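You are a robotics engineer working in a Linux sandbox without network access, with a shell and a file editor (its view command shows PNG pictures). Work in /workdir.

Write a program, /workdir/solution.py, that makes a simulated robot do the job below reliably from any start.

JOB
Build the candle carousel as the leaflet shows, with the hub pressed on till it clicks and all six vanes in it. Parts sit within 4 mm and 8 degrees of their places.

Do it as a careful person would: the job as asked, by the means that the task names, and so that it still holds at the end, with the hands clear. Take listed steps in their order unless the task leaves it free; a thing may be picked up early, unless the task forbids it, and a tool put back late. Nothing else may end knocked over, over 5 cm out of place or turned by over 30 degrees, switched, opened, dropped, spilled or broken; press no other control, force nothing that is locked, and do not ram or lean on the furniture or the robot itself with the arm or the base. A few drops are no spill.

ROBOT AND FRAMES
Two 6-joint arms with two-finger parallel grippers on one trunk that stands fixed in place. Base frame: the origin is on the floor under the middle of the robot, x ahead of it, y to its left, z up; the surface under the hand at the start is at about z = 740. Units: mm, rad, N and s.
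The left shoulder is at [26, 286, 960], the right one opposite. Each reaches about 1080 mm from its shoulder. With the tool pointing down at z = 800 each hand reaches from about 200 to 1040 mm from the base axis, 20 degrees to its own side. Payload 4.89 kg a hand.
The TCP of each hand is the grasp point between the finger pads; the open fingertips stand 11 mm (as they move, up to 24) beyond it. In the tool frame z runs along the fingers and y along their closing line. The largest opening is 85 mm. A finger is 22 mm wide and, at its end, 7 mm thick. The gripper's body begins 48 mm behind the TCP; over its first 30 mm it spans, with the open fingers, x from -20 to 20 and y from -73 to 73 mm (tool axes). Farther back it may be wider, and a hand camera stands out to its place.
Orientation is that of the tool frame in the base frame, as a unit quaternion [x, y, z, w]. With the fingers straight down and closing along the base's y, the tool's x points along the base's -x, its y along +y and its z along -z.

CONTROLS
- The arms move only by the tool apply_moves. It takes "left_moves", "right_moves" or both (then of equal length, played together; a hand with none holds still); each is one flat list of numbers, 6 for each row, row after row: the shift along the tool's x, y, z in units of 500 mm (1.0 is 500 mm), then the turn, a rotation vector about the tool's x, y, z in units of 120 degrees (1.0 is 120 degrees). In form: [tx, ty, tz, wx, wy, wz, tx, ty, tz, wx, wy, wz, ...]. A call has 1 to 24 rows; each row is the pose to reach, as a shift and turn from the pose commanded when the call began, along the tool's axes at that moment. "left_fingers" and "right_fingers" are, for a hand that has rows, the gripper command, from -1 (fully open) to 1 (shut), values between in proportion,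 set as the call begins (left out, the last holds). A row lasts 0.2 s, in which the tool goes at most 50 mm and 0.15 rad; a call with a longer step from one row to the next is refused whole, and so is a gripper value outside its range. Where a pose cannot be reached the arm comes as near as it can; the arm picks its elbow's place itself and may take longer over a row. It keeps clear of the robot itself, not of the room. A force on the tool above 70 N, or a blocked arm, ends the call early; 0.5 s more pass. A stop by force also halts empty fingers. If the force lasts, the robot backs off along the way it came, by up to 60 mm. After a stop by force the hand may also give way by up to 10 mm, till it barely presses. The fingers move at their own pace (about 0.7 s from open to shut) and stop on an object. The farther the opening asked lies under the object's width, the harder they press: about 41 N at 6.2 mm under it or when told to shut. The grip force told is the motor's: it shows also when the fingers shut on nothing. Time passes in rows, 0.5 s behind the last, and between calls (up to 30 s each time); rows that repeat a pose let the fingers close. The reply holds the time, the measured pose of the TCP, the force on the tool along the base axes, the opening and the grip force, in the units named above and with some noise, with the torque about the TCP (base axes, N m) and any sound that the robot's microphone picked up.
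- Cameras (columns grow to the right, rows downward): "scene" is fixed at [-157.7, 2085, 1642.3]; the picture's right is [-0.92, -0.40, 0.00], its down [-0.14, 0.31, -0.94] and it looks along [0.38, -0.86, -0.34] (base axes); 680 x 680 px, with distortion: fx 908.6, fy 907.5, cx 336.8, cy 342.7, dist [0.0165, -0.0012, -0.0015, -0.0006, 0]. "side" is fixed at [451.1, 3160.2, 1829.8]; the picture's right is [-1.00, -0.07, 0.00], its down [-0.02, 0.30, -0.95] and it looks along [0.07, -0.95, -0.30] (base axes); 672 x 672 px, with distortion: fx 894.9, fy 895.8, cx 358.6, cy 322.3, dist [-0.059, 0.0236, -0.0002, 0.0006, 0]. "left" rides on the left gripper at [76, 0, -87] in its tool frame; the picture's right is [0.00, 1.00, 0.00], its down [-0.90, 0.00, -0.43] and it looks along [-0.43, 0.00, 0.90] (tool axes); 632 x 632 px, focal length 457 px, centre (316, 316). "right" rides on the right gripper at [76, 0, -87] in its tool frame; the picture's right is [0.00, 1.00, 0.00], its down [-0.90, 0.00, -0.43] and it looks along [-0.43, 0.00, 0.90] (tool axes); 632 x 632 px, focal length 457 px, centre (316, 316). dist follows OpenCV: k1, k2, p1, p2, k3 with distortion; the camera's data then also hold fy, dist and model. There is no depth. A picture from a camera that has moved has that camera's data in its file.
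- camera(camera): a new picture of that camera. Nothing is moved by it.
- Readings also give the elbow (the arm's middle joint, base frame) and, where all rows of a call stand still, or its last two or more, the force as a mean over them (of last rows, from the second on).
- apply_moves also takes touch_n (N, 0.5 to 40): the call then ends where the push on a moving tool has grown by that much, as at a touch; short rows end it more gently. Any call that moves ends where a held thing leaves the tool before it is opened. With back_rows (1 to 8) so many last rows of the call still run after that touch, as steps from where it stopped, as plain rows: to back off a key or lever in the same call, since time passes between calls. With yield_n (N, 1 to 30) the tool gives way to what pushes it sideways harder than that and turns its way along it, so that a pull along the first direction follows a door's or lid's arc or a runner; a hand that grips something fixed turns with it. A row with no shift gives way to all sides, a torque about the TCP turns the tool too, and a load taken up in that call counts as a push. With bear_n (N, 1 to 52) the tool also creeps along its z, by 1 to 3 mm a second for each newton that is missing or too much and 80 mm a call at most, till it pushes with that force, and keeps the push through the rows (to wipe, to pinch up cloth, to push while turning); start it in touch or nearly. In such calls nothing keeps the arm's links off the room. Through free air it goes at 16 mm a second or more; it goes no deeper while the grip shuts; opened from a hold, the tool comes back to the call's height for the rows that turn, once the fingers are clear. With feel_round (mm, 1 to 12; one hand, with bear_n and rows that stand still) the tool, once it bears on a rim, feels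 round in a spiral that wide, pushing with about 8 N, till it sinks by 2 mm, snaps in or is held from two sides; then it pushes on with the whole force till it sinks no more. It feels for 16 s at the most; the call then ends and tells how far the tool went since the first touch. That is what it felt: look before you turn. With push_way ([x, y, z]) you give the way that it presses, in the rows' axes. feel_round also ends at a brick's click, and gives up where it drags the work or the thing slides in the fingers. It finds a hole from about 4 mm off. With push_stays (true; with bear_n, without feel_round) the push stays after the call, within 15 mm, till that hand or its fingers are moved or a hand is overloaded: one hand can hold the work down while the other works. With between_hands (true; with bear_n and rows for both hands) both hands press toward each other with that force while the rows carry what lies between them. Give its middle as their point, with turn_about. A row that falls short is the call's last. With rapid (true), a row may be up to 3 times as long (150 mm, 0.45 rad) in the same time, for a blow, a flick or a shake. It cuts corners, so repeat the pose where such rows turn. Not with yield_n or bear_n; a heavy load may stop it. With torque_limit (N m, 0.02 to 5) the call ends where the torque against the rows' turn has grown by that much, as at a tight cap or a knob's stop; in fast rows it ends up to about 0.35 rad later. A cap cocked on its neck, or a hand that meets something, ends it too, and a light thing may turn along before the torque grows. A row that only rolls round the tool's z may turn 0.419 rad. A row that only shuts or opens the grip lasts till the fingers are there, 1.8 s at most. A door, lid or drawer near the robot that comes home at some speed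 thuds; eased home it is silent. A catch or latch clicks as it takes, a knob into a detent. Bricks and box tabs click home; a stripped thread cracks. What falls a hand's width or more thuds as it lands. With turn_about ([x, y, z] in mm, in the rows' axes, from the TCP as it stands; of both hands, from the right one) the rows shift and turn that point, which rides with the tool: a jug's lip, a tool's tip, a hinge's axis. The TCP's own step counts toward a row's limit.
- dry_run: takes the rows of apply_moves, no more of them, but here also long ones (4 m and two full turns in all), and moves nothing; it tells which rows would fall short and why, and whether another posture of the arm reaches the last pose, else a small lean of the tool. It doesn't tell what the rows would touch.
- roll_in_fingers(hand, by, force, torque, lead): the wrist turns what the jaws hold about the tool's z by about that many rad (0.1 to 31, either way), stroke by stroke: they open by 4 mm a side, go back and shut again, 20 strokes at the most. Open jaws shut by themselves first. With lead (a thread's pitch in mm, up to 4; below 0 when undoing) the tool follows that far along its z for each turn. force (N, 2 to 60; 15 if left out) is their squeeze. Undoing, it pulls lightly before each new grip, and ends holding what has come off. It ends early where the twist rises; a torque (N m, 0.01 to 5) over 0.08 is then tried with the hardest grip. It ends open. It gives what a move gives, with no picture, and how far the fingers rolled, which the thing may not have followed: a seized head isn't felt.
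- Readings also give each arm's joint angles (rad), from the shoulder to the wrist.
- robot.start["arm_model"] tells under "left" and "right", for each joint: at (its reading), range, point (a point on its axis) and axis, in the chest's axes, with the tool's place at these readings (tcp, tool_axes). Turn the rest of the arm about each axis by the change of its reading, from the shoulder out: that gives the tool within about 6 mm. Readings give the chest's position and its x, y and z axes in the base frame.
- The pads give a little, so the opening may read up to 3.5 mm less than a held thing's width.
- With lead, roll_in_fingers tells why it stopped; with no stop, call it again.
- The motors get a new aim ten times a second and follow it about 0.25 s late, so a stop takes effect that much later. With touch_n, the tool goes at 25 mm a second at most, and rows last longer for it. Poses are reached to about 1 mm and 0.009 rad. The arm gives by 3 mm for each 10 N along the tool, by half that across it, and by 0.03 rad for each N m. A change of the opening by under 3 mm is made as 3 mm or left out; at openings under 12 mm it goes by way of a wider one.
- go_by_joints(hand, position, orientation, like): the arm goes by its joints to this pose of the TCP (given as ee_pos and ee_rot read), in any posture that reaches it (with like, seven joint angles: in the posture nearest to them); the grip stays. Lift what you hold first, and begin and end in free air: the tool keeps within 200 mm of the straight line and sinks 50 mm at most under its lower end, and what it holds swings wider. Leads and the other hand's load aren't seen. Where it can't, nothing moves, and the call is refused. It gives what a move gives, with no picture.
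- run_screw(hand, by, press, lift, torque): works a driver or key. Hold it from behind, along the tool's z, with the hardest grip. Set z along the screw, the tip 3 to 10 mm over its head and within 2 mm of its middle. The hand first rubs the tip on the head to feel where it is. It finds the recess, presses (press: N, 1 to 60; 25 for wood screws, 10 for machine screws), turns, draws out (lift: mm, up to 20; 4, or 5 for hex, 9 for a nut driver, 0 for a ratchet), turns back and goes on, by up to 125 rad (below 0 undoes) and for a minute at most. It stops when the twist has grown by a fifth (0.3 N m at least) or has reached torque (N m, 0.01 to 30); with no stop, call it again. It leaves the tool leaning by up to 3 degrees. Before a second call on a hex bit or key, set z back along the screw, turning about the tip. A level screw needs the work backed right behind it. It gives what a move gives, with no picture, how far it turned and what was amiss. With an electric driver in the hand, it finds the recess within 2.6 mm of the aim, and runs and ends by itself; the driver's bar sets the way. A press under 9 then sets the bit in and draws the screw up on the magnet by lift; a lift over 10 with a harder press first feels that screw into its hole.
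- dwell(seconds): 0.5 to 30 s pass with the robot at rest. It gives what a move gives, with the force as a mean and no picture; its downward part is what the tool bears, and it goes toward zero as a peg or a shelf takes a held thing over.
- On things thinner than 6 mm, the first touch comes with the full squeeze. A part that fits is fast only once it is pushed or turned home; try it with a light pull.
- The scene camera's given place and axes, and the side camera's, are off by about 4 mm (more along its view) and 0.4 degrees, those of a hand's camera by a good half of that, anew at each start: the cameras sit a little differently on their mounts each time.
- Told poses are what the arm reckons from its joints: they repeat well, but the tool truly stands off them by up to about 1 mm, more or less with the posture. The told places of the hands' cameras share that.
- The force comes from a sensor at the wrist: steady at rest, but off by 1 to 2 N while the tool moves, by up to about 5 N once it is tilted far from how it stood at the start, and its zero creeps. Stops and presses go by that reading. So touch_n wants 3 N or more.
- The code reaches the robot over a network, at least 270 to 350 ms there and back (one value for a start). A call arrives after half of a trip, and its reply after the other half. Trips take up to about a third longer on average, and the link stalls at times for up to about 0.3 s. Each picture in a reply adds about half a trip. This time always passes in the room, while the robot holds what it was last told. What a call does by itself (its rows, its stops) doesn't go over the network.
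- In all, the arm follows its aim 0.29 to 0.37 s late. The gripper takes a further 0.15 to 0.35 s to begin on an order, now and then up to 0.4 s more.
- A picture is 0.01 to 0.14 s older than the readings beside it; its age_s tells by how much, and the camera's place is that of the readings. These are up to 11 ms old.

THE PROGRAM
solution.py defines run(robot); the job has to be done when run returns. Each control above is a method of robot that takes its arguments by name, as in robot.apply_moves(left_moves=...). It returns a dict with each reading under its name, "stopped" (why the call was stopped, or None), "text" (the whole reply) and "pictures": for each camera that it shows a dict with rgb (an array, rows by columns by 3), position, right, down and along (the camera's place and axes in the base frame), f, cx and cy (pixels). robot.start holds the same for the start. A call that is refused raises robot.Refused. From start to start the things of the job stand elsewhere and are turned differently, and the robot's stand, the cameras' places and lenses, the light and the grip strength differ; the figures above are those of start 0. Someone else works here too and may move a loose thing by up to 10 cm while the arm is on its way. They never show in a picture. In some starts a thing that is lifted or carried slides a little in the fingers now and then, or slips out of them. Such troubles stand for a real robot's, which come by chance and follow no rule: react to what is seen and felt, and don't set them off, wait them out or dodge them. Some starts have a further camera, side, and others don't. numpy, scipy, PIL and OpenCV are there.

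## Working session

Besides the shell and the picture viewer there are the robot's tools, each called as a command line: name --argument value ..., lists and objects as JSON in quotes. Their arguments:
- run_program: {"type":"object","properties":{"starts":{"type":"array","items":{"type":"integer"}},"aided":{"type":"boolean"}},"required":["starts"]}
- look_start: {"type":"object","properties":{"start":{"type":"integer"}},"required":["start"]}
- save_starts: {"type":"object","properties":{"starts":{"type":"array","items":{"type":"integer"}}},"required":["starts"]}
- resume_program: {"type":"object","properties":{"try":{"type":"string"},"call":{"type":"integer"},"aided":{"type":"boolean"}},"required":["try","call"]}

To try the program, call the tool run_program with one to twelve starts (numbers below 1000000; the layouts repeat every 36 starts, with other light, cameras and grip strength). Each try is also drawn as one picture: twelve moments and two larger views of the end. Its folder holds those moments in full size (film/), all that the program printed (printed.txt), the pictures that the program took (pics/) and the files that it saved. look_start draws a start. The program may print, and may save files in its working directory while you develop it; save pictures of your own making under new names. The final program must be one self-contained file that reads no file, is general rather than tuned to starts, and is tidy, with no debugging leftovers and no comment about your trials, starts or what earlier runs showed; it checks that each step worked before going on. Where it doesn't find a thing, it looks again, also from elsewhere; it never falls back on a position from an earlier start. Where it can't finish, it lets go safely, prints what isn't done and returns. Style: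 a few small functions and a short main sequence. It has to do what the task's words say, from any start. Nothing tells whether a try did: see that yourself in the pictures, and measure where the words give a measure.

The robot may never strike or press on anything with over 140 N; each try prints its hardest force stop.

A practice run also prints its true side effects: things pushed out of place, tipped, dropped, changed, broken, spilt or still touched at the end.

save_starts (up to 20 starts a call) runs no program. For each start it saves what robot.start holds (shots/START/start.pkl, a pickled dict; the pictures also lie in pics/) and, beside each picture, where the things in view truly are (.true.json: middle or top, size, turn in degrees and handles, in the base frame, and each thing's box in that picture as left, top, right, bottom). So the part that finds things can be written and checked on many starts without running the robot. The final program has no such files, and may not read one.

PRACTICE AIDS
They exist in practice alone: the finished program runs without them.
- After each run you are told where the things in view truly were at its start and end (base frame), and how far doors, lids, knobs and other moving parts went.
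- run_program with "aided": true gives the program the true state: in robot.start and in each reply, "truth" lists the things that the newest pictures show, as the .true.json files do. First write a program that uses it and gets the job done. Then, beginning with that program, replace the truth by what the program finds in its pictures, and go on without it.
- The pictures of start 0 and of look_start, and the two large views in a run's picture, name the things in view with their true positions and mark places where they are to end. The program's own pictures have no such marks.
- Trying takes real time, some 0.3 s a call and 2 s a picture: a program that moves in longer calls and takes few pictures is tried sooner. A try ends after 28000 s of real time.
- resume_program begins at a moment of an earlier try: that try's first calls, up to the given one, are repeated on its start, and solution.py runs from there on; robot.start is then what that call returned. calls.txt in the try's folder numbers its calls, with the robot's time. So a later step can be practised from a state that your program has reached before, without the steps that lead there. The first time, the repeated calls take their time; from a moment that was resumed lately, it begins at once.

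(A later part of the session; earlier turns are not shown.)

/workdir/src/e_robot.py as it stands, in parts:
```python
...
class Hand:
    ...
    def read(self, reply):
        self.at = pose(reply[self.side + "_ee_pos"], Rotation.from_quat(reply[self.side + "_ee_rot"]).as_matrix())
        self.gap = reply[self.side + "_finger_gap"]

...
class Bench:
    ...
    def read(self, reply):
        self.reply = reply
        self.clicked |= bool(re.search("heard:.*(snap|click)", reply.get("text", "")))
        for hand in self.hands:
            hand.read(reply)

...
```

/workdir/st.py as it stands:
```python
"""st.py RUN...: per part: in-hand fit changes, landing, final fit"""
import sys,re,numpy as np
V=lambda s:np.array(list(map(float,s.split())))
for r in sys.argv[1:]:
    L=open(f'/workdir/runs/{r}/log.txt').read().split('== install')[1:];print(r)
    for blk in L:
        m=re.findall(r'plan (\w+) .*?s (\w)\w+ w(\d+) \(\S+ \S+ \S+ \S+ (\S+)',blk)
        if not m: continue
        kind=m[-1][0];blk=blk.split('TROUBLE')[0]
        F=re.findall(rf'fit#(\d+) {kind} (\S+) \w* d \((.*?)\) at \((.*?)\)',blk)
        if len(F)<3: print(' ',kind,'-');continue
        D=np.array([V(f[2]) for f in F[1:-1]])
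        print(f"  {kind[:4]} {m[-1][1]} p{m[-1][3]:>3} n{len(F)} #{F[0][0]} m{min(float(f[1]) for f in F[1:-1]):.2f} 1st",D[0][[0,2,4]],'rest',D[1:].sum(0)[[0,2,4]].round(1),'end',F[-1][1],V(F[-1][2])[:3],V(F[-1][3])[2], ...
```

View /workdir/v/m.png

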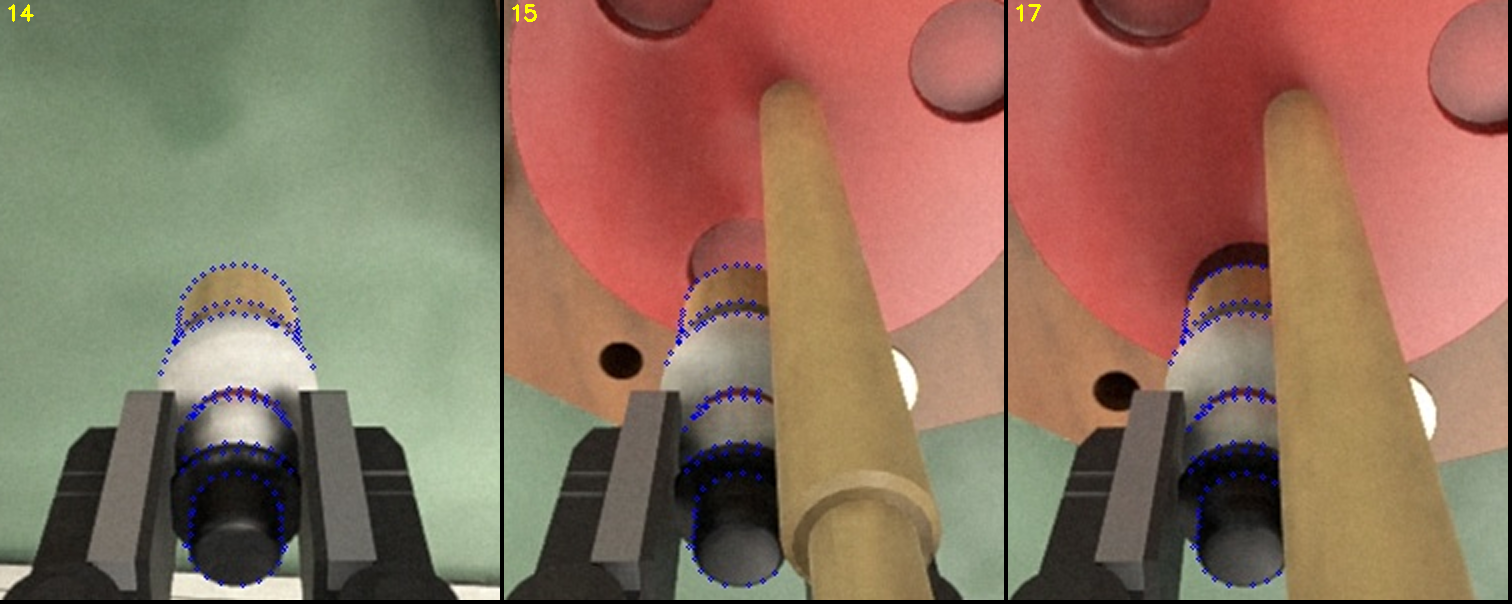

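```bash
cd /workdir && cat > t_tmp.py <<'E'
import re,glob,collections,numpy as np
D=collections.defaultdict(list)
for f in glob.glob('runs/01[3-6]*/log.txt'):
    for m in re.finditer(r'fit#(\d+) (\w+) (\S+)',open(f).read()): D[m[2]].append((float(m[3]),f[5:].split('/')[0].replace('_start','s')+'#'+m[1]))
for k,v in D.items():
    v.sort();a=np.array([x[0] for x in v]);print(k,len(v),np.percentile(a,[10,50,90]).round(2),[x for x in v if x[0]>.1][:7])
E
python3 t_tmp.py; python3 st.py 016_start12 016_start20 016_start34 | cut -c1-130
```

```text
base 260 [0.61 0.68 0.74] [(0.14, '016s10#6'), (0.2, '016s10#2'), (0.52, '013s2#127'), (0.52, '013s4#62'), (0.54, '013s4#64'), (0.55, '013s2#143'), (0.55, '016s10#109')]
turntable 186 [0.64 0.76 0.82] [(0.48, '013s4#27'), (0.5, '013s1#106'), (0.5, '013s4#29'), (0.55, '013s1#103'), (0.56, '013s2#137'), (0.58, '013s2#118'), (0.58, '013s2#134')]
snowman 62 [0.3 0.5 0.6] [(0.22, '016s20#18'), (0.25, '016s20#17'), (0.26, '016s20#15'), (0.27, '016s20#23'), (0.29, '016s20#25'), (0.3, '016s10#27'), (0.31, '016s20#21')]
tree 110 [0.53 0.66 0.71] [(0.37, '013s4#28'), (0.43, '013s4#26'), (0.5, '013s4#30'), (0.51, '013s3#22'), (0.51, '016s34#17'), (0.52, '013s1#26'), (0.52, '013s2#27')]
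candle 156 [0.76 0.85 0.9 ] [(0.69, '016s34#85'), (0.69, '016s34#87'), (0.7, '013s2#58'), (0.72, '016s34#89'), (0.73, '016s34#61'), (0.74, '016s34#94'), (0.75, '016s10#94')]
post 159 [0.54 0.63 0.69] [(0.43, '016s34#105'), (0.44, '013s2#70'), (0.44, '016s34#125'), (0.46, '013s2#77'), (0.47, '013s1#64'), (0.47, '013s1#78'), (0.47, '016s34#109')]
yoke 89 [0.48 0.56 0.7 ] [(0.46, '013s1#116'), (0.46, '013s1#122'), (0.46, '013s1#123'), (0.46, '013s1#124'), (0.46, '013s1#127'), (0.47, '013s1#126'), (0.47, '013s1#128')]
hub 210 [0.68 0.76 0.86] [(0.23, '016s20#250'), (0.24, '016s20#247'), (0.26, '016s20#253'), (0.27, '015s4#89'), (0.31, '013s4#104'), (0.5, '016s10#227'), (0.57, '015s4#63')]
vane 333 [0.43 0.65 0.74] [(0.12, '016s10#228'), (0.21, '016s12#231'), (0.24, '016s12#226'), (0.26, '016s12#241'), (0.28, '016s12#236'), (0.35, '014s4#22'), (0.35, '014s4#65')]
016_start12
  turn r p  0 n6 #1 m0.81 1st [-0.7 -0.4  0. ] rest [-0.2  0.7 -0.1] end 0.84 [ 0.4 -0.2 -1.3] 754.5 
  snow l p 22 n6 #11 m0.55 1st [-0.4 -0.2  0.5] rest [0.  0.  0.1] end 0.58 [-0.4 -0.2  1.6] 785.3 
  tree r p 22 n6 #21 m0.69 1st [-0.5 -0.4  0.6] rest [0. 0. 0.] end 0.75 [ 0.3 -0.   1.4] 785.3 
  tree r p 22 n6 #31 m0.60 1st [ 0.4 -1.3  0.1] rest [0.  0.  0.1] end 0.72 [ 0.2 -0.1  1.8] 785.7 
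  cand r p  0 n6 #41 m0.83 1st [0.1 0.1 0.2] rest [ 0.1  0.  -0.1] end 0.87 [ 0.1 -0.   0.1] 769.8 
  cand r p 15 n6 #51 m0.81 1st [-0.5 -0.3  1.1] rest [0.  0.  0.4] end 0.87 [0.1 0.2 0.4] 770.2 
  cand r p 15 n6 #61 m0.86 1st [0.3 0.2 0.8] rest [0.  0.  0.2] end 0.88 [0.  0.1 0.5] 770.4 
  cand r p  0 n6 #71 m0.77 1st [0.  0.  0.8] rest [0.  0.  0.2] end 0.82 [-0.   0.   0.9] 770.5 
  post r p 15 n6 #81 m0.60 1st [-0.1 -0.  -0.3] rest [0. 0. 0.] end 0.68 [-0.4 -0.1 -0.1] 754.1 
  post r p  0 n6 #91 m0.58 1st [ 0.2  0.1 -0.2] rest [0.  0.  0.1] end 0.70 [0.4 0.  0.3] 754.4 
  post r p  0 n6 #101 m0.61 1st [-0.5  0.9  0.3] rest [0.  0.  0.1] end 0.64 [-0.3  0.2  0.5] 754.5 
  post r p  0 n6 #111 m0.63 1st [0.2 0.1 0. ] rest [0. 0. 0.] end 0.64 [ 0.  -0.4  0.7] 754.7 
  yoke l p  0 n7 #121 m0.54 1st [0.1 0.1 0.2] rest [ 0.   0.  -0.3] end 0.70 [ 0.4  0.1 -0.2] 882.9 
  hub l p  0 n8 #133 m0.85 1st [0.6 0.5 0.4] rest [0.4 2.3 0.5] end 0.87 [ 0.7 -0.1  1. ] 914.4 press
  vane l p-81 n3 #145 m0.69 1st [-0.1 -0.1 -1.7] rest [0. 0. 0.] end 0.67 [-0.1  0.3 -0. ] 1041.2 
  vane l p-81 n9 #150 m0.49 1st [-0.4 -0.2 -1.6] rest [-1.7  0.2  0.9] end 0.71 [ 0.6  0.1 -1. ] 931.5 
  vane l p 81 n9 #163 m0.37 1st [-0.8  0.  -0.2] rest [-2.  -1.   1.8] end 0.72 [ 0.8  0.1 -1. ] 931.4 
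  vane l p  0 n10 #176 m0.61 1st [-0.1 -0.1 -0.2] rest [0.1 0.1 0. ] end 0.81 [ 0.7 -0.  -0.6] 932.0 
  vane l p  0 n10 #193 m0.58 1st [0.5 0.5 0.3] rest [0.1 0.1 0. ] end 0.72 [ 0.8  0.  -1. ] 931.6 
  vane l p  0 n6 #210 m0.59 1st [-0.2 -0.1  0.2] rest [0.  0.  0.2] end 0.78 [ 0.8  0.1 -0.8] 931.8 
  vane l p  0 n3 #223 m0.71 1st [-0.   0.  -1.3] rest [0. 0. 0.] end 0.58 [-0. -0.  0.] 1039.4 
  vane l p  0 n3 #228 m0.69 1st [ 0.1  0.  -0.5] rest [0. 0. 0.] end 0.62 [-0.  -0.1  0. ] 1039.9 
  vane l p  0 n3 #233 m0.68 1st [ 0.6  0.1 -0.8] rest [0. 0. 0.] end 0.64 [-0.   0.2  0. ] 1041.1 
  vane l p  0 n3 #238 m0.69 1st [ 0.1  0.  -0.8] rest [0. 0. 0.] end 0.63 [-0.  -0.1  0. ] 1040.1 
016_start20
  turn r p  0 n6 #3 m0.76 1st [-0.4 -0.2  0. ] rest [ 0.1  0.1 -0.1] end 0.81 [ 0.1 -0.2 -1.3] 754.5 
  snow r p  0 n3 #13 m0.51 1st [-0.5 -0.3  0.6] rest [0. 0. 0.] end 0.26 [ 0.5 -0.  -0.8] 814.7 
  snow r p  0 n6 #19 m0.27 1st [-0.2 -0.1  0.8] rest [ 0.8 -1.3 -0.5] end 0.47 [-0.2  0.4  0.9] 784.2 
  tree r p 30 n14 #29 m0.64 1st [-0.2 -0.2  1.2] rest [ 0.   0.  -0.2] end 0.66 [-0.3  0.5  0.7] 783.8 
  tree r p 22 n6 #53 m0.58 1st [-0.5 -0.4  1.3] rest [0.  0.  0.1] end 0.62 [ 0.2 -0.2  1.3] 784.8 
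  cand r p 15 n6 #63 m0.86 1st [-0.5 -0.3  1.1] rest [0.  0.  0.4] end 0.88 [ 0.1 -0.2 -0.3] 769.1 
  cand r p 15 n6 #73 m0.78 1st [-0.2 -0.1  0.9] rest [0.  0.  0.4] end 0.87 [-0.  -0.   0.6] 770.1 
  cand r p 15 n6 #83 m0.85 1st [-1.  -0.7  1.2] rest [0.  0.  0.3] end 0.85 [ 0.1 -0.2 -0. ] 769.7 
  cand r p  0 n6 #93 m0.75 1st [-0.1 -0.1  1. ] rest [0.1 0.1 0.3] end 0.79 [-0.   0.2  0.8] 770.3 
  post r p 15 n6 #103 m0.52 1st [-0.2 -0.1 -0.1] rest [-1.   1.3  0.5] end 0.61 [-0.2 -0.2 -0.2] 753.6 
  post r p 15 n6 #113 m0.55 1st [0.2 0.1 0.3] rest [ 0.   0.  -0.1] end 0.61 [ 0.3 -0.2 -0.4] 753.3 
  post r p  0 n6 #123 m0.62 1st [ 0.3  0.2 -0. ] rest [0.  0.  0.2] end 0.68 [0.2 0.3 0.9] 754.9 
  post r p  0 n6 #133 m0.63 1st [0.2 0.1 0.1] rest [0.  0.  0.1] end 0.67 [0.1 0.4 1.2] 755.2 
  yoke l p  0 n7 #143 m0.54 1st [ 0.1  0.1 -0.2] rest [ 0.   0.  -0.2] end 0.70 [ 0.9 -0.3 -0.6] 882.5 
  hub l p 15 n8 #155 m0.85 1st [ 0.7  0.6 -0.1] rest [-0.3  2.4  0.1] end 0.82 [-0.3  0.1  0.7] 913.9 press
  vane l p  0 n13 #167 m0.57 1st [0.2 0.3 0.7] rest [0.1 0.8 4. ] end 0.74 [ 0.5  0.1 -0.7] 931.8 
  vane -
  vane r p  0 n13 #188 m0.62 1st [-0.2 -0.  -0.6] rest [ 0.1 -0.1 -1.3] end 0.72 [ 0.6 -0.1 -1.6] 930.7 
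  vane l p 81 n9 #208 m0.36 1st [ 0.1 -0.2  0.6] rest [0.  1.7 2. ] end 0.64 [ 0.6  0.3 -0.9] 931.5 
  vane l p  0 n6 #221 m0.57 1st [0.1 0.1 0.1] rest [0.  0.1 0.5] end 0.76 [ 0.6  0.3 -0.9] 931.6 
  vane l p  0 n6 #231 m0.58 1st [0.1 0.1 0.1] rest [-0.1 -0.1  0. ] end 0.71 [ 0.8  0.  -0.7] 931.8 
  vane l p 15 n20 #241 m0.36 1st [0.1 0.1 0.3] rest [ 1.7 -2.2  2.3] end 0.41 [0. 0. 0.] 971.3 
016_start34
  turn r p  0 n6 #1 m0.76 1st [-0.4 -0.2  0.4] rest [ 0.   0.  -0.2] end 0.82 [ 0.2  0.3 -0.9] 755.5 
  tree -
  tree l p 22 n6 #11 m0.51 1st [-0.6 -0.4  1.4] rest [0. 0. 0.] end 0.61 [-0.1 -0.2  1.4] 784.5 
  tree r p 22 n6 #21 m0.66 1st [ 0.4 -2.1  0.4] rest [0.  0.  0.1] end 0.66 [ 0.3 -0.2  1.3] 784.5 
  snow r p 15 n14 #31 m0.54 1st [-0.  -0.   0.3] rest [0.  0.  0.1] end 0.50 [-0.4 -0.2  1.5] 786.0 
  cand r p  0 n6 #55 m0.73 1st [-0.1 -0.1  0.4] rest [ 0.   0.  -0.2] end 0.84 [ 0.1  0.1 -0.3] 770.0 
  cand r p 15 n6 #65 m0.76 1st [-0.4 -0.3  0.1] rest [0.  0.  0.4] end 0.82 [-0.  -0.2  0.5] 770.7 
  cand r p 15 n6 #75 m0.86 1st [-0.8 -0.5  0.3] rest [0.  0.  0.2] end 0.85 [ 0.1 -0.1 -0.1] 770.1 
  cand r p  0 n6 #85 m0.69 1st [-0.5 -0.3 -0.1] rest [0.1 0.  0.1] end 0.74 [-0.   0.2  0.9] 771.3 
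  post r p  0 n6 #95 m0.53 1st [0.2 0.1 0.8] rest [0. 0. 0.] end 0.58 [-0.   0.5  0. ] 754.5 
  post r p  0 n6 #105 m0.47 1st [-1.4  1.2  0. ] rest [0.1 0.  0. ] end 0.51 [ 0.4 -0.1 -0.1] 754.3 
  post r p  0 n6 #115 m0.61 1st [0. 0. 0.] rest [0.  0.  0.1] end 0.63 [-0.2 -0.2  1.1] 755.6 
  post r p  0 n6 #125 m0.60 1st [0.7 0.4 0.3] rest [0.  0.  0.2] end 0.68 [ 0.2 -0.3  1.2] 755.5 
  yoke l p  0 n7 #135 m0.51 1st [-0.2 -0.2 -0.9] rest [0.1 0.  0.2] end 0.65 [ 0.6 -0.2 -0.8] 882.2 
  hub l p 15 n8 #147 m0.79 1st [0.3 0.3 0.3] rest [0.3 2.6 0. ] end 0.84 [0.3 0.2 1.3] 914.7 press
  vane l p 81 n13 #159 m0.37 1st [ -0.2   5.9 -30.9] rest [-0.9 -7.1 31.4] end 0.58 [ 0.5  0.4 -0.9] 932.2 
  vane l p-81 n9 #179 m0.57 1st [-0.7 -0.4 -2.8] rest [-0.1  2.8  5.2] end 0.64 [ 1.   0.1 -1.3] 931.5 
  vane r p  0 n10 #192 m0.57 1st [-0.2 -0.2 -0. ] rest [ 0.  -0.1  0.1] end 0.72 [ 0.7  0.  -1.1] 931.9 
  vane r p  0 n10 #209 m0.60 1st [ 0.2  0.2 -0.2] rest [ 0.7 -1.3  0.5] end 0.59 [ 0.7  0.  -1.3] 931.6 
  vane -
  vane r p 15 n6 #226 m0.48 1st [0.2 0.1 0. ] rest [-0.1 -1.4  1.5] end 0.64 [ 0.8  0.1 -0.4] 932.3 
  vane l p-15 n6 #236 m0.43 1st [ 0.2  0.2 -0.4] rest [-0.3  0.9  0.1] end 0.63 [ 0.5 -0.3 -0.8] 931.3 
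```

```bash
cd /workdir && ls && wc -l src/*.py && cat src/g_work.py
```

```text
__pycache__
build.sh
cal005.npy
calib0.py
dev.py
dev_solution.py
dims.py
ed.py
explib.py
fits.py
lg.py
mont.py
montage.py
opt.json
pics
rect.py
runs
shots
solution.py
src
st.py
start0
t_colour.py
t_dbg.py
t_fig.py
t_find.py
t_free.py
t_hub.py
t_lab.py
t_leaf.py
t_models.py
t_off.py
t_plan.py
t_ray.py
t_route.py
t_seated.py
t_show.py
t_sim.py
t_tmp.py
t_top.py
t_two.py
v
wrap.py
   78 src/a_geom.py
  205 src/b_shapes.py
  225 src/c_vision.py
  206 src/d_search.py
  148 src/e_robot.py
  241 src/f_plan.py
  342 src/g_work.py
 1445 total
# ---------------------------------------------------------------- looking around

SURVEY = [(500, 150, 0), (500, 450, 0), (780, 450, 0), (780, 150, 0), (720, 220, 90), (720, 480, 90)]
SURVEY_HEIGHT, PARKED, FARTHEST_BASE = 1085, (420, 560, 1100), 880
# How far a fit may move a thing, in mm and degrees.
RESTING, SEATED = (3, 3, 0.7, 1, 1, 4), (0.7, 0.7, 1.5, 1.5, 1.5, 3)
GRIPPED, SLID = (1.5, 1.5, 0.05, 1, 3, 1), (1, 1, 3, 1, 5, 1)
HOLDING = {"base": (2, 2, 0.3, 0.1, 0.1, 1), "turntable": (1.5, 1.5, 0.3, 0.3, 0.3, 6), "hub": (2, 2, 0.3, 1, 1, 6)}


def travel(bench, hand, goal, gap=None):
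    stopped = bench.play({hand: route(hand, goal, gap or hand.gap, bench.around(hand, hand.load))}, gap)
    if stopped or offset(hand.at, goal) > 4:
        raise Trouble(f"the {hand.side} hand did not arrive ({stopped})")


def park(bench, hand):
    if offset(hand.at, hand.downward(*PARKED)) > 10:
        travel(bench, hand, hand.downward(*PARKED))


def survey(bench, variant):
    """Pictures of the whole table from both hands; each variant takes them from other spots."""
    views, aside = [], (variant > 0) * apply(turn("z", 137 * variant), (45, 0, 0))
    bench.play({hand: sum(hand.climb(hand.at, SURVEY_HEIGHT), []) for hand in bench.hands})
    for x, outward, yaw in SURVEY:
        spot = x + aside[0], outward + aside[1] / 2, SURVEY_HEIGHT, yaw + aside[1] / 2
        bench.play({hand: hand.sweep([hand.posture(hand.at), hand.posture(hand.downward(*spot))])
                    for hand in bench.hands}, 85)
        views += [bench.look(hand) for hand in bench.hands]
    return views


def look_around(bench, variant):
    """Forgets the things that are no longer where they were, and looks for all that are missing."""
    views, things = survey(bench, variant), bench.things
    if not things:
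        take_stock(["leaflet"], views, things, FAR_SIDE)
        take_stock(["base", "rack", "tray", "yoke"], views, things)
        calibrate(bench.hands, of_kind(things, "base", "rack", "tray", "yoke"), views)
    for thing in list(things):
        if thing in things and not is_there(thing, views, things):
            for lost in [thing] + riders(thing, things):
                things.remove(lost)
    take_stock(list(KINDS)[1:], views, things)
    for part in (part for kind in SEATS for part in of_kind(things, kind) if not part.done):
        for place in free_places(part.kind, things):
            if sits_in(part, place) and (place.holder.done or place.holder.kind == "base"):
                part.pass_to(place.holder)
                part.done = True


def check_on(bench, thing, view, spread, frame=None):
    """Fits a thing anew in a close view; a hub in plain view is tried at other turns too, as it spins freely.

    A part that was put in stays where it was if too little of it shows.
    """
    before, others = thing.at, bench.around(view.hand, thing)
    yaws = (0, 20, -20) if thing.kind == "hub" and not view.hand.load and not riders(thing, others) else (0,)
    if not refit(thing, [before @ turn("z", yaw) for yaw in yaws], [view], others, spread, frame):
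        thing.at = before
        if not (thing.done and is_there(thing, [view], others)):
            raise Trouble(f"the {thing.kind} is not where it was")


def measure_load(bench, view):
    """Finds how the part sits in the fingers. Its distance from the camera is kept, unless it has slid or swung."""
    part, pads = view.hand.load, view.hand.at @ shift(z=14)
    others, before = bench.around(view.hand, part), part.at
    sight = apply(inv(pads), part.centre) - apply(inv(pads), view.camera[:3, 3])
    settle(part, [view], others, GRIPPED, pads @ turn("y", heading(sight[::-2])))
    steady = part.match > 0.4 and offset(part.at @ inv(before) @ pads, pads) < 2.2
    fits = [(part.match + (0.05 if steady else -0.03), part.at)]
    for swing, slide in itertools.product((0, 10, -10, 20, -20, 32, -32, 45, -45, 70, -70), (0, 6)):
        part.at = shift(z=-slide) @ pads @ turn("y", swing) @ inv(pads) @ before
        settle(part, [view], others, SLID, pads, reach=16)
        fits.append((part.match - abs(swing) / 400, part.at))
        if steady or part.match > 0.6:
            break
    match, part.at = max(fits, key=lambda each: each[0])
    if match < 0.25:
        part.at = before
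        raise Trouble(f"the {part.kind} does not show in the fingers")


# ---------------------------------------------------------------- handling

# Where to aim on one try after another, off the place as it was seen.
NUDGES = [(0, 0), (-0.8, 0), (0.8, 0), (0, 0), (0, 0.8), (0, -0.8), (-1.6, 0), (1.6, 0), (0, 0)]


def move_in(bench, part, reach, approach):
    """Looks at the part from where the hand hovers and moves the open fingers around it, along the approach."""
    hand = reach.hand
    check_on(bench, part, bench.look(hand), RESTING)
    tool = part.at @ reach.spin @ reach.grip.tool
    start = pose(0.8 * approach) @ tool
    bench.play({hand: line(hand.at, start) + line(start, tool)}, touch_n=5)
    if offset(hand.at, tool) > 3:
        bench.move(hand, start)
        raise Trouble(f"the fingers met something on their way to the {part.kind}")


def grasp(bench, part, reach, approach):
    hand, grip = reach.hand, reach.grip
    move_in(bench, part, reach, approach)
    bench.move(hand, hand.at, gap=0)
    if not -4.5 < hand.gap - grip.width < 3:
        bench.move(hand, hand.at, gap=grip.width + SPARE_GAP)
        bench.move(hand, pose(approach) @ hand.at)
        raise Trouble(f"the fingers did not shut on the {part.kind}")
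    part.holder, part.local = hand, inv(reach.spin @ grip.tool)
    hand.load, hand.load_gap = part, hand.gap


def let_go(bench, hand):
    hand.load.pass_to(None)
    hand.load = None
    bench.move(hand, hand.at, gap=hand.gap + SPARE_GAP)
    bench.move(hand, shift(z=PICK_RISE) @ hand.at)


def hover_over(bench, part, reach):
    park(bench, bench.other(reach.hand))
    travel(bench, reach.hand, shift(z=PICK_RISE) @ part.at @ reach.spin @ reach.grip.tool, reach.grip.width + SPARE_GAP)


def pick_up(bench, part, reach):
    hover_over(bench, part, reach)
    grasp(bench, part, reach, PICK_RISE * UP)
    bench.move(reach.hand, shift(z=PICK_RISE) @ reach.hand.at, step=20)
    measure_load(bench, bench.look(reach.hand))


def turn_hub(bench, vane, reach, degrees):
    """Turns the hub with the fingers loosely astride one of its vanes."""
    hand, hub = reach.hand, vane.holder
    hover_over(bench, vane, reach)
    move_in(bench, vane, reach, PICK_RISE * UP)
    bench.move(hand, hand.at, gap=reach.grip.width + 3)
    astride = inv(hub.at) @ hand.at
    bench.play({hand: [hub.at @ turn("z", yaw) @ astride for yaw in np.linspace(0, degrees, 12)]}, touch_n=6)
    hub.holder.at = hub.holder.at @ turn("z", heading((inv(hub.at) @ hand.at @ inv(astride))[:, 0]))
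    bench.move(hand, hand.at, gap=reach.grip.width + SPARE_GAP)
    bench.move(hand, shift(z=PICK_RISE) @ hand.at)
    view = bench.look(hand)
    check_on(bench, hub, view, HOLDING["hub"], hub.at)
    check_on(bench, vane, view, RESTING)


def hand_over(bench, part, plan):
    giver, taker, grip = plan.pick.hand, plan.put.hand, plan.put.grip
    travel(bench, giver, plan.meeting @ inv(part.local))
    measure_load(bench, bench.look(giver))
    back = -BACK_OFF * (part.at @ grip.tool)[:3, 2]
    travel(bench, taker, pose(back) @ part.at @ grip.tool, grip.width + SPARE_GAP)
    giver.load_gap = 0
    grasp(bench, part, plan.put, back)
    giver.load = None
    bench.move(giver, giver.at, gap=plan.pick.grip.width + SPARE_GAP)
    bench.move(giver, giver.at @ shift(z=-2 * BACK_OFF))
    park(bench, giver)
    measure_load(bench, bench.look(taker))


def carry(bench, hand, places):
    """Brings the held part over one of the places. Returns how, or None if the way it is held rules them all out."""
    part = hand.load
    reach = best_put(hand, Grip(inv(part.local), hand.gap, 0), part, places, Room(bench.around(hand, part)))
    if reach:
        travel(bench, hand, shift(z=hover_height(part, reach.place)) @ seating(reach))
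    return reach


def seating(reach):
    """The pose of the tool in which the part that it holds is in its place."""
    return seat(reach.place) @ reach.spin @ inv(reach.hand.load.local)


def set_down(bench, hand):
    """Puts the held part on a free spot of the table."""
    ways = spare_places(hand.load.kind, bench.around(hand, hand.load))
    park(bench, bench.other(hand))
    with contextlib.suppress(Trouble):
        measure_load(bench, bench.look(hand))
    if not any(carry(bench, hand, places) for places in ways):
        x, y, _ = apply(ways[0][0].local, hand.load.shape.centre) - hand.load.centre
        travel(bench, hand, shift(x, y, 950 - hand.at[2, 3]) @ hand.at)
    bench.move(hand, shift(z=TABLE - min(piece.points[:, 2].min() for piece in hand.body)) @ hand.at, touch_n=4)
    let_go(bench, hand)


def aim(bench, reach):
    """Looks at the held part and at its place. Returns the pose of the tool that seats it."""
    view, holder = bench.look(reach.hand), reach.place.holder
    measure_load(bench, view)
    check_on(bench, holder, view, HOLDING[holder.kind], holder.at)
    return seating(reach)


def lower_in(bench, reach, nudge):
    """Lowers the held part into its place, aiming anew on the way. Tells whether it got to the bottom."""
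    hand, kind, tool, depth = reach.hand, reach.hand.load.kind, seating(reach), reach.place.depth
    for height in {"yoke": (48, 34, 18), "hub": (24, 19)}.get(kind, (depth + 8, depth + 3)):
        planned, tool = tool, pose(unit(tool[:3, :2].T * [1, 1, 0]).T @ nudge) @ aim(bench, reach)
        if rows_between(planned, tool, 15) > 0.6:
            return False
        if bench.move(hand, shift(z=height) @ tool, step=45 if height > depth else 2.5, touch_n=5):
            return False
    tool = pose(unit(tool[:3, :2].T * [1, 1, 0]).T @ nudge) @ aim(bench, reach)
    bench.move(hand, shift(z=-3) @ tool, step=2.5, touch_n=5)
    return (hand.at - tool)[2, 3] < min(depth / 2, 5)


def put_in(bench, hand, places):
    part = hand.load
    for nudge in NUDGES:
        reach = carry(bench, hand, places)
        if not reach:
            break
        if lower_in(bench, reach, nudge):
            holder, at = reach.place.holder, reach.place.local @ reach.spin
            let_go(bench, hand)
            view, part.holder, part.local = bench.look(hand), holder, at
            check_on(bench, holder, view, HOLDING[holder.kind], holder.at)
            check_on(bench, part, view, SEATED, part.at)
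            part.done = sits_in(part, reach.place)
            if part.done:
                return
            break
        rise = seat(reach.place)[2, 3] + hover_height(part, reach.place) - part.at[2, 3]
        bench.move(hand, shift(z=max(rise, 0)) @ hand.at, step=10)
        measure_load(bench, bench.look(hand))
    raise Trouble(f"the {part.kind} did not go into its place")


def install(bench, kinds):
    """Puts one more part of these kinds in its place, or turns the hub toward where a vane can go in."""
    loose = [thing for thing in of_kind(bench.things, *kinds) if not thing.done]
    if found := plan_next(loose, bench.hands, bench.things):
        part, places, plan = found
        pick_up(bench, part, plan.pick)
        if plan.meeting is not None:
            hand_over(bench, part, plan)
        put_in(bench, plan.put.hand, places)
    elif "vane" in kinds and (found := plan_turn(loose, bench.hands, bench.things)):
        turn_hub(bench, *found)
    elif found := plan_lift(loose, bench.hands, bench.things):
        pick_up(bench, *found)
        raise Trouble(f"the {found[0].kind} has to be moved into the open first")
    else:
        raise Trouble(f"no way was found to fetch a {kinds[-1]}")


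def reach_for(bench, kind):
    """Brings a hand over the one thing of this kind. Returns the thing and the way to grip it."""
    found = plan_lift(of_kind(bench.things, kind), bench.hands, bench.things)
    if not found:
        raise Trouble(f"no way was found to reach the {kind}")
    hover_over(bench, *found)
    return found


def draw_base_nearer(bench):
    """Slides the base a little toward the arms if its far side is out of their reach."""
    for base in of_kind(bench.things, "base"):
        toward = min(((apply(hand.mirror, PAN_AXIS) - base.centre) * [1, 1, 0] for hand in bench.hands), key=norm)
        if norm(toward) > FARTHEST_BASE and not riders(base, bench.things):
            room = Room([thing for thing in bench.things if thing is not base], -np.inf)
            ways = [pose(apply(turn("z", yaw), 42 * unit(toward))) for yaw in (0, 15, -15, 30, -30, 45, -45)]
            way = max(ways, key=lambda way: room.distance(base.shape, way @ base.at, ROOMY))
            reach = reach_for(bench, "base")[1]
            grasp(bench, base, reach, PICK_RISE * UP)
            bench.move(reach.hand, way @ reach.hand.at, step=4, touch_n=20)
            let_go(bench, reach.hand)
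            check_on(bench, base, bench.look(reach.hand), RESTING)


def press_hub_home(bench):
    """Presses on the middle of the hub with the shut fingertips, and listens for the click."""
    hub, reach = reach_for(bench, "hub")
    hand = reach.hand
    check_on(bench, hub, bench.look(hand), RESTING)
    corners = apply(hand.at, gripper(0).corners)
    tip = corners[corners[:, 2] < corners[:, 2].min() + 1.5].mean(0)
    touch = pose(apply(hub.at, 18 * UP) - tip) @ hand.at
    bench.move(hand, shift(z=12) @ touch, gap=0)
    bench.move(hand, shift(z=-3) @ touch, step=2.5, touch_n=5)
    bench.play({hand: [hand.at] * 10}, bear_n=52, push_way=(-hand.at[2, :3]).tolist())
    bench.move(hand, shift(z=15) @ hand.at)
    bench.move(hand, shift(z=PICK_RISE) @ touch, gap=60)
    hub.at = hub.holder.at @ SEATS["hub"][1][0] @ turn("z", heading(hub.local[:, 0]))
    check_on(bench, hub, bench.look(hand), RESTING)
    if not bench.clicked:
        raise Trouble("the hub did not click")


# ---------------------------------------------------------------- the job

STEPS = [("turntable",), ("snowman", "tree"), ("candle",), ("post",), ("yoke",), ("hub",), ("vane",)]
MOST_TRIES = 6


def missing(bench, kinds=SEATS):
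    """The parts of these kinds that are not in their places."""
    return [kind for kind in kinds
            for _ in range(KINDS[kind].count - sum(thing.done for thing in of_kind(bench.things, kind)))]


def free_hands(bench):
    for hand in bench.hands:
        if hand.load:
            set_down(bench, hand)


def build(bench):
    draw_base_nearer(bench)
    for kinds in STEPS:
        if "vane" in kinds and not bench.clicked:
            press_hub_home(bench)
        while missing(bench, kinds):
            install(bench, kinds)


def run(robot):
    bench, tries = Bench(robot), collections.Counter()
    while tries[len(missing(bench))] < MOST_TRIES:
        try:
            tries[len(missing(bench))] += 1
            free_hands(bench)
            look_around(bench, sum(tries.values()) - 1)
            if not missing(bench):
                break
            build(bench)
        except (Trouble, robot.Refused) as trouble:
            print("Trying again:", trouble)
    with contextlib.suppress(Trouble, robot.Refused):
        free_hands(bench)
    for hand in bench.hands:
        with contextlib.suppress(Trouble, robot.Refused):
            park(bench, hand)
    print("Not in place: " + ", ".join(missing(bench)) if missing(bench) else "The carousel is built.")
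```

```bash
cd /workdir && cat src/f_plan.py
```

```text
# ---------------------------------------------------------------- planning

Grip = collections.namedtuple("Grip", "tool width cost")
Place = collections.namedtuple("Place", "holder local depth")
Reach = collections.namedtuple("Reach", "cost hand grip spin place")
Plan = collections.namedtuple("Plan", "pick put meeting")
BERTH, ROOMY, TIGHT, MOST_COST = 20.0, 10.0, 1.5, 40
SPARE_GAP, PICK_RISE, BACK_OFF, HUB_STEP = 14, 60, 55, 30


def grips(at, width, depths, pitches=(0, -15, 15, -22, 22, -30, 30, -45, 45, -60), yaws=(0,), cost=0.0):
    """Grips that close along the y axis of the pose and come from above it, the fingertips a depth beyond it."""
    return [Grip(at @ turn("z", yaw) @ turn("y", pitch) @ DOWN @ shift(z=depth - fingertip(width)), width,
                 cost + abs(pitch) / 10 + (depths[0] - depth) / 2 + 3 * ((pitch > 20) if yaw < 180 else (pitch < -20)))
            for pitch in pitches for yaw in yaws for depth in depths]


def peg_grips(roll):
    """Grips across the peg of a vane that is rolled over by about this angle."""
    cos = np.cos(np.radians(roll))
    at = turn("x", -roll) @ shift(0, np.sign(roll) * (14.5 + 6 * abs(cos)), -12 * cos) @ turn("z", 90)
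    return grips(at, 8, [4, 2.5, 1], [0], (0, 180))


GRIPS = {
    "base": grips(shift(80, 0, 38), 20, [6], [0, -15, 15], (0, 90, 180, 270)),
    "turntable": grips(shift(z=140), 12, [14]) + grips(shift(z=70), 12, [12], [-45, -60], cost=4),
    "snowman": grips(shift(z=50), 19, [9, 6]),
    "tree": grips(shift(z=33), 24, [7, 4]),
    "candle": grips(shift(z=48), 14, [14]) + grips(shift(z=45), 14, [-1], [-45, 45, -60], cost=8),
    "post": grips(shift(z=121), 18, [13]) + grips(shift(z=72), 16, [12, 0], [-45, -60], cost=4),
    "yoke": grips(shift(32, 0, 6), 24, [4.5, 2, -1], [0, -15, 15, -30, 30], (0, 180)),
    "hub": grips(shift(z=9), 58, [7, 4, 1], [0, -15, 15, -30, 30]),
    "vane": [grip for yaw, cost in ((0, 0), (180, 4))
             for grip in grips(shift(17.5, 0, 6), 12, [4.5, 2, -1], [0, -15, 15, -30, 30, -45, 45], [yaw], cost)],
}
# Grips on fallen parts that only serve to hand them over or to move them into the open.
SIDE_GRIPS = {kind: grips(shift(z=z), width, [5, 2], [-60, -75, 75, 90, 105, -105, 120], cost=-6)
              for kind, z, width in (("snowman", 27, 26), ("tree", 10, 22), ("candle", 35, 14), ("post", 72, 16))}
SIDE_GRIPS["vane"] = sum(map(peg_grips, [*range(-126, -35, 15), *range(62, 138, 15)]), []) + [
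    grip for roll in (-81, -90, 90)
    for grip in grips(shift(-7, 0, -1) @ turn("x", -roll), 27, [4, 2.5, 1], [0, -10, 10, -25, 25], (0, 180), 2)]
SPINS = {kind: around({"base": 4, "yoke": 4, "vane": 1}.get(kind, 24), 0) for kind in GRIPS}


def all_grips(kind):
    return GRIPS[kind] + SIDE_GRIPS.get(kind, [])


def seat(place):
    return place.holder.at @ place.local if place.holder else place.local


def free_places(kind, things):
    name, seats, depth = SEATS[kind]
    places = [Place(holder, at, depth) for holder in of_kind(things, name) for at in seats]
    return [place for place in places if not any(thing.done and offset(thing.at, seat(place)) < 10 for thing in things)]


def sits_in(part, place):
    error, period = inv(seat(place)) @ part.at, {"yoke": 90, "vane": 360}.get(part.kind, 1)
    yaw = (heading(error[:, 0]) + period / 2) % period - period / 2
    return norm(error[:3, 3]) < 3.5 and angle(error[:3, 2], UP) < 6 and abs(yaw) < 7


class Room:
    """What a hand must keep clear of: a floor, and points all over the things."""

    def __init__(self, things, floor=TABLE + 0.7):
        self.points, self.floor = np.vstack([thing.points for thing in things]), floor

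    def distance(self, shape, at, cap):
        corners = apply(at, shape.corners)
        near = self.points[self.points[:, 2] > corners[:, 2].min() - cap]
        near = near[((near > corners.min(0) - cap) & (near < corners.max(0) + cap)).all(1)]
        return shape.distance(apply(inv(at), near)).min(initial=cap) if corners[:, 2].min() > self.floor else 0

    def clearance(self, hand, at, gap, cap=ROOMY):
        """How near a hand at the pose, or its wrist, comes to anything, up to the cap."""
        wrist = hand.chain(hand.posture(at))[1:4, :3, 3]
        high = self.points[self.points[:, 2] > wrist[:, 2].min() - 65 - cap]
        return min(self.distance(gripper(round(gap)), at, cap), self.distance(HOUSING, at, cap + 3) - 3,
                   norm(high[:, None] - wrist, axis=2).min(initial=1e3) - 65)


def route(hand, goal, gap, things):
    """Tool poses to the goal: up as far as it takes to be clear of everything, across, and down."""
    room, routes = Room(things, TABLE + 40), []

    def margin(path):
        loads = [room.distance(crate(hand.load.shape), at @ hand.load.local, BERTH) for at in path if hand.load]
        return min(loads + [room.clearance(hand, at, gap, BERTH) for at in path])

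    def climb(at, height):
        return max((hand.climb(at, height, aside) for aside in (0, -5, 5)), key=lambda way: margin(way[1][1:] or [at]))

    for height in min(hand.at[2, 3], goal[2, 3]) + np.array([0, 40, 80, 120, 150, 180, 220, 270, 330]):
        (up, out), (down, back) = climb(hand.at, height), climb(goal, height)
        across = out + hand.sweep([hand.posture(out[-1]), hand.posture(back[-1])]) + back[::-1]
        routes.append((margin(across), up + across + down[-2::-1] + [goal]))
        if routes[-1][0] > BERTH - 1:
            break
    return max(routes, key=lambda each: each[0])[1]


def strain(hand, at, further):
    """What it costs the arm to stand at the pose and to go on to a further one; infinite if it can't."""
    first, second = hand.posture(at), hand.posture(further)
    if min(slack(first), slack(second)) < 4 or abs(first - second).max() > 60:
        return np.inf
    return max(0, 40 - min(first[2], second[2])) / 5 + abs(first[5]) / 60 + norm(first[3:5]) / 30


def best_reach(hand, grip, goals, room, rise, limit=MOST_COST):
    """The cheapest way, under the limit, to come down with this grip on one of the goals (pose, spin, place)."""
    best, tools = None, [at @ spin @ grip.tool for at, spin, _ in goals]
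    costs = [strain(hand, tool, shift(z=rise) @ tool) for tool in tools]
    for i in np.argsort(costs):
        cost, clearance = costs[i], ROOMY
        for z in np.r_[np.linspace(0, rise, 5), rise + np.arange(30, 160, 30)]:
            if cost < limit:
                clearance = min(clearance, room.clearance(hand, shift(z=z) @ tools[i], grip.width + SPARE_GAP))
                cost = costs[i] + (ROOMY - clearance) ** 2 / 8 if clearance > TIGHT else np.inf
        if cost < limit:
            best, limit = Reach(cost, hand, grip, *goals[i][1:]), cost
    return best


def hover_height(part, place):
    return 105 if part.kind == "hub" else place.depth + 25


def best_pick(hand, grip, part, room, limit=MOST_COST):
    return best_reach(hand, grip, [(part.at, spin, None) for spin in SPINS[part.kind]], room, PICK_RISE, limit)


def best_put(hand, grip, part, places, room, limit=MOST_COST):
    goals = [(seat(place), spin, place) for place in places for spin in SPINS[part.kind]]
    return best_reach(hand, grip, goals, room, hover_height(part, places[0]), limit)


def plan_direct(part, places, hands, things):
    """The cheapest way for one hand to bring the part to one of the places, or None."""
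    best, limit = None, MOST_COST
    room, others = Room(things), Room([thing for thing in things if thing is not part])
    for grip, hand in itertools.product(sorted(GRIPS[part.kind], key=lambda grip: grip.cost), hands):
        pick = grip.cost < limit and best_pick(hand, grip, part, room, limit - grip.cost)
        put = pick and best_put(hand, grip, part, places, others, limit - grip.cost - pick.cost)
        if put:
            best, limit = Plan(pick, put, None), grip.cost + pick.cost + put.cost
    return best


def meeting(pick, put, things):
    """A pose for a part at which it can go from the one grip to the other, or None."""
    giver = Room([Thing("hand", pick.grip.tool @ shift(z=z), shape)
                  for shape in (gripper(pick.grip.width + SPARE_GAP), gripper(pick.grip.width), HOUSING) for z in (0, -20)], -np.inf)
    if any(giver.distance(shape, put.grip.tool @ shift(z=z), 5) < 2.5
           for shape in (gripper(put.grip.width + SPARE_GAP), gripper(put.grip.width), HOUSING) for z in (0, -20)):
        return None
    left, right = (reach.grip.tool[:3, 2] for reach in sorted((pick, put), key=lambda reach: reach.hand.side))
    across, up = unit(right - left), -unit(right + left)
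    facing, (base,) = pose(axes=np.array([np.cross(across, up), across, up])), of_kind(things, "base")
    poses = [shift(x, y, 1040) @ turn("z", yaw) @ facing for x in (560, 660) for y in (-200, 0, 200) for yaw in (-20, 0, 20)]
    costs = [sum(strain(reach.hand, at @ reach.grip.tool, at @ reach.grip.tool @ shift(z=-BACK_OFF)) for reach in (pick, put))
             + 2 * (norm((at - base.at)[:2, 3]) < 200) for at in poses]
    return poses[np.argmin(costs)] if min(costs) < MOST_COST else None


def plan_hand_over(part, places, hands, things):
    """The cheapest way for one hand to pick a vane up and for the other to put it in, or None."""
    room, others, pairs = Room(things), Room([thing for thing in things if thing is not part]), []
    for giver, taker in (hands, hands[::-1]):
        picks = list(filter(None, (best_pick(giver, grip, part, room) for grip in all_grips("vane"))))
        puts = picks and filter(None, (best_put(taker, grip, part, places, others) for grip in GRIPS["vane"]))
        pairs += itertools.product(picks, puts)
    for pick, put in sorted(pairs, key=lambda pair: sum(reach.cost + reach.grip.cost for reach in pair))[:150]:
        at = meeting(pick, put, things)
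        if at is not None:
            return Plan(pick, put, at)
    return None


def plan_next(parts, hands, things):
    """One of the parts and a plan for it, or None. Fallen parts go first, and far places are filled first."""
    for part in sorted(parts, key=lambda thing: thing.at[2, 2] > 0.8):
        places = free_places(part.kind, things)
        if part.kind != "vane":
            places = sorted(places, key=lambda place: norm((seat(place)[:3, 3] - PAN_AXIS)[:2]))[-1:]
        plan = places and plan_direct(part, places, hands, things)
        if places and not plan and part.kind == "vane":
            plan = plan_hand_over(part, places, hands, things)
        if plan:
            return part, places, plan
    return None


@contextlib.contextmanager
def turned(hub, degrees):
    before, hub.at = hub.at, hub.at @ turn("z", degrees)
    yield
    hub.at = before


def plan_turn(vanes, hands, things):
    """A vane in the hub, a grip on it and a turn that brings a free socket nearer to where a vane can go in."""
    hub, = of_kind(things, "hub")
    for way, steps in ((way, steps) for steps in range(1, 7) for way in (HUB_STEP, -HUB_STEP)):
        with turned(hub, way * steps):
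            if not plan_next(vanes, hands, things):
                continue
        found, room, further = [], Room(things), hub.at @ turn("z", way) @ inv(hub.at)
        with turned(hub, way):
            later = Room(things)
        for vane, hand, grip in itertools.product(riders(hub, things), hands, GRIPS["vane"]):
            tool = vane.at @ grip.tool
            start = strain(hand, tool, further @ tool) < np.inf and best_pick(hand, grip, vane, room)
            end = start and best_pick(hand, grip, Thing("vane", further @ vane.at), later)
            if end:
                found.append((grip.cost + start.cost + end.cost, vane, start, way))
        if found:
            return min(found, key=lambda each: each[0])[1:]
    return None


def plan_lift(parts, hands, things):
    """One of the parts and the cheapest way to pick it up at all, or None."""
    room = Room(things)
    found = [(part, reach) for part in parts for hand in hands for grip in all_grips(part.kind)
             if (reach := best_pick(hand, grip, part, room))]
    return min(found, key=lambda each: each[1].cost + each[1].grip.cost, default=None)


def spare_places(kind, things):
    """For each way in which a part can rest, places a little over the table where there is the most room."""
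    spots = np.array(list(itertools.product(range(600, 821, 20), range(-460, 461, 20))))
    space = cKDTree(np.vstack([thing.points for thing in things])[:, :2]).query(spots)[0]
    x, y = spots[np.argmax(np.minimum(space, 120) - norm(spots - (680, 0), axis=1) / 20)]
    return [[Place(None, shift(x, y, TABLE + 10) @ yaw @ at, 5) for yaw in around(12, 0)] for at, _ in stances(kind)]
```

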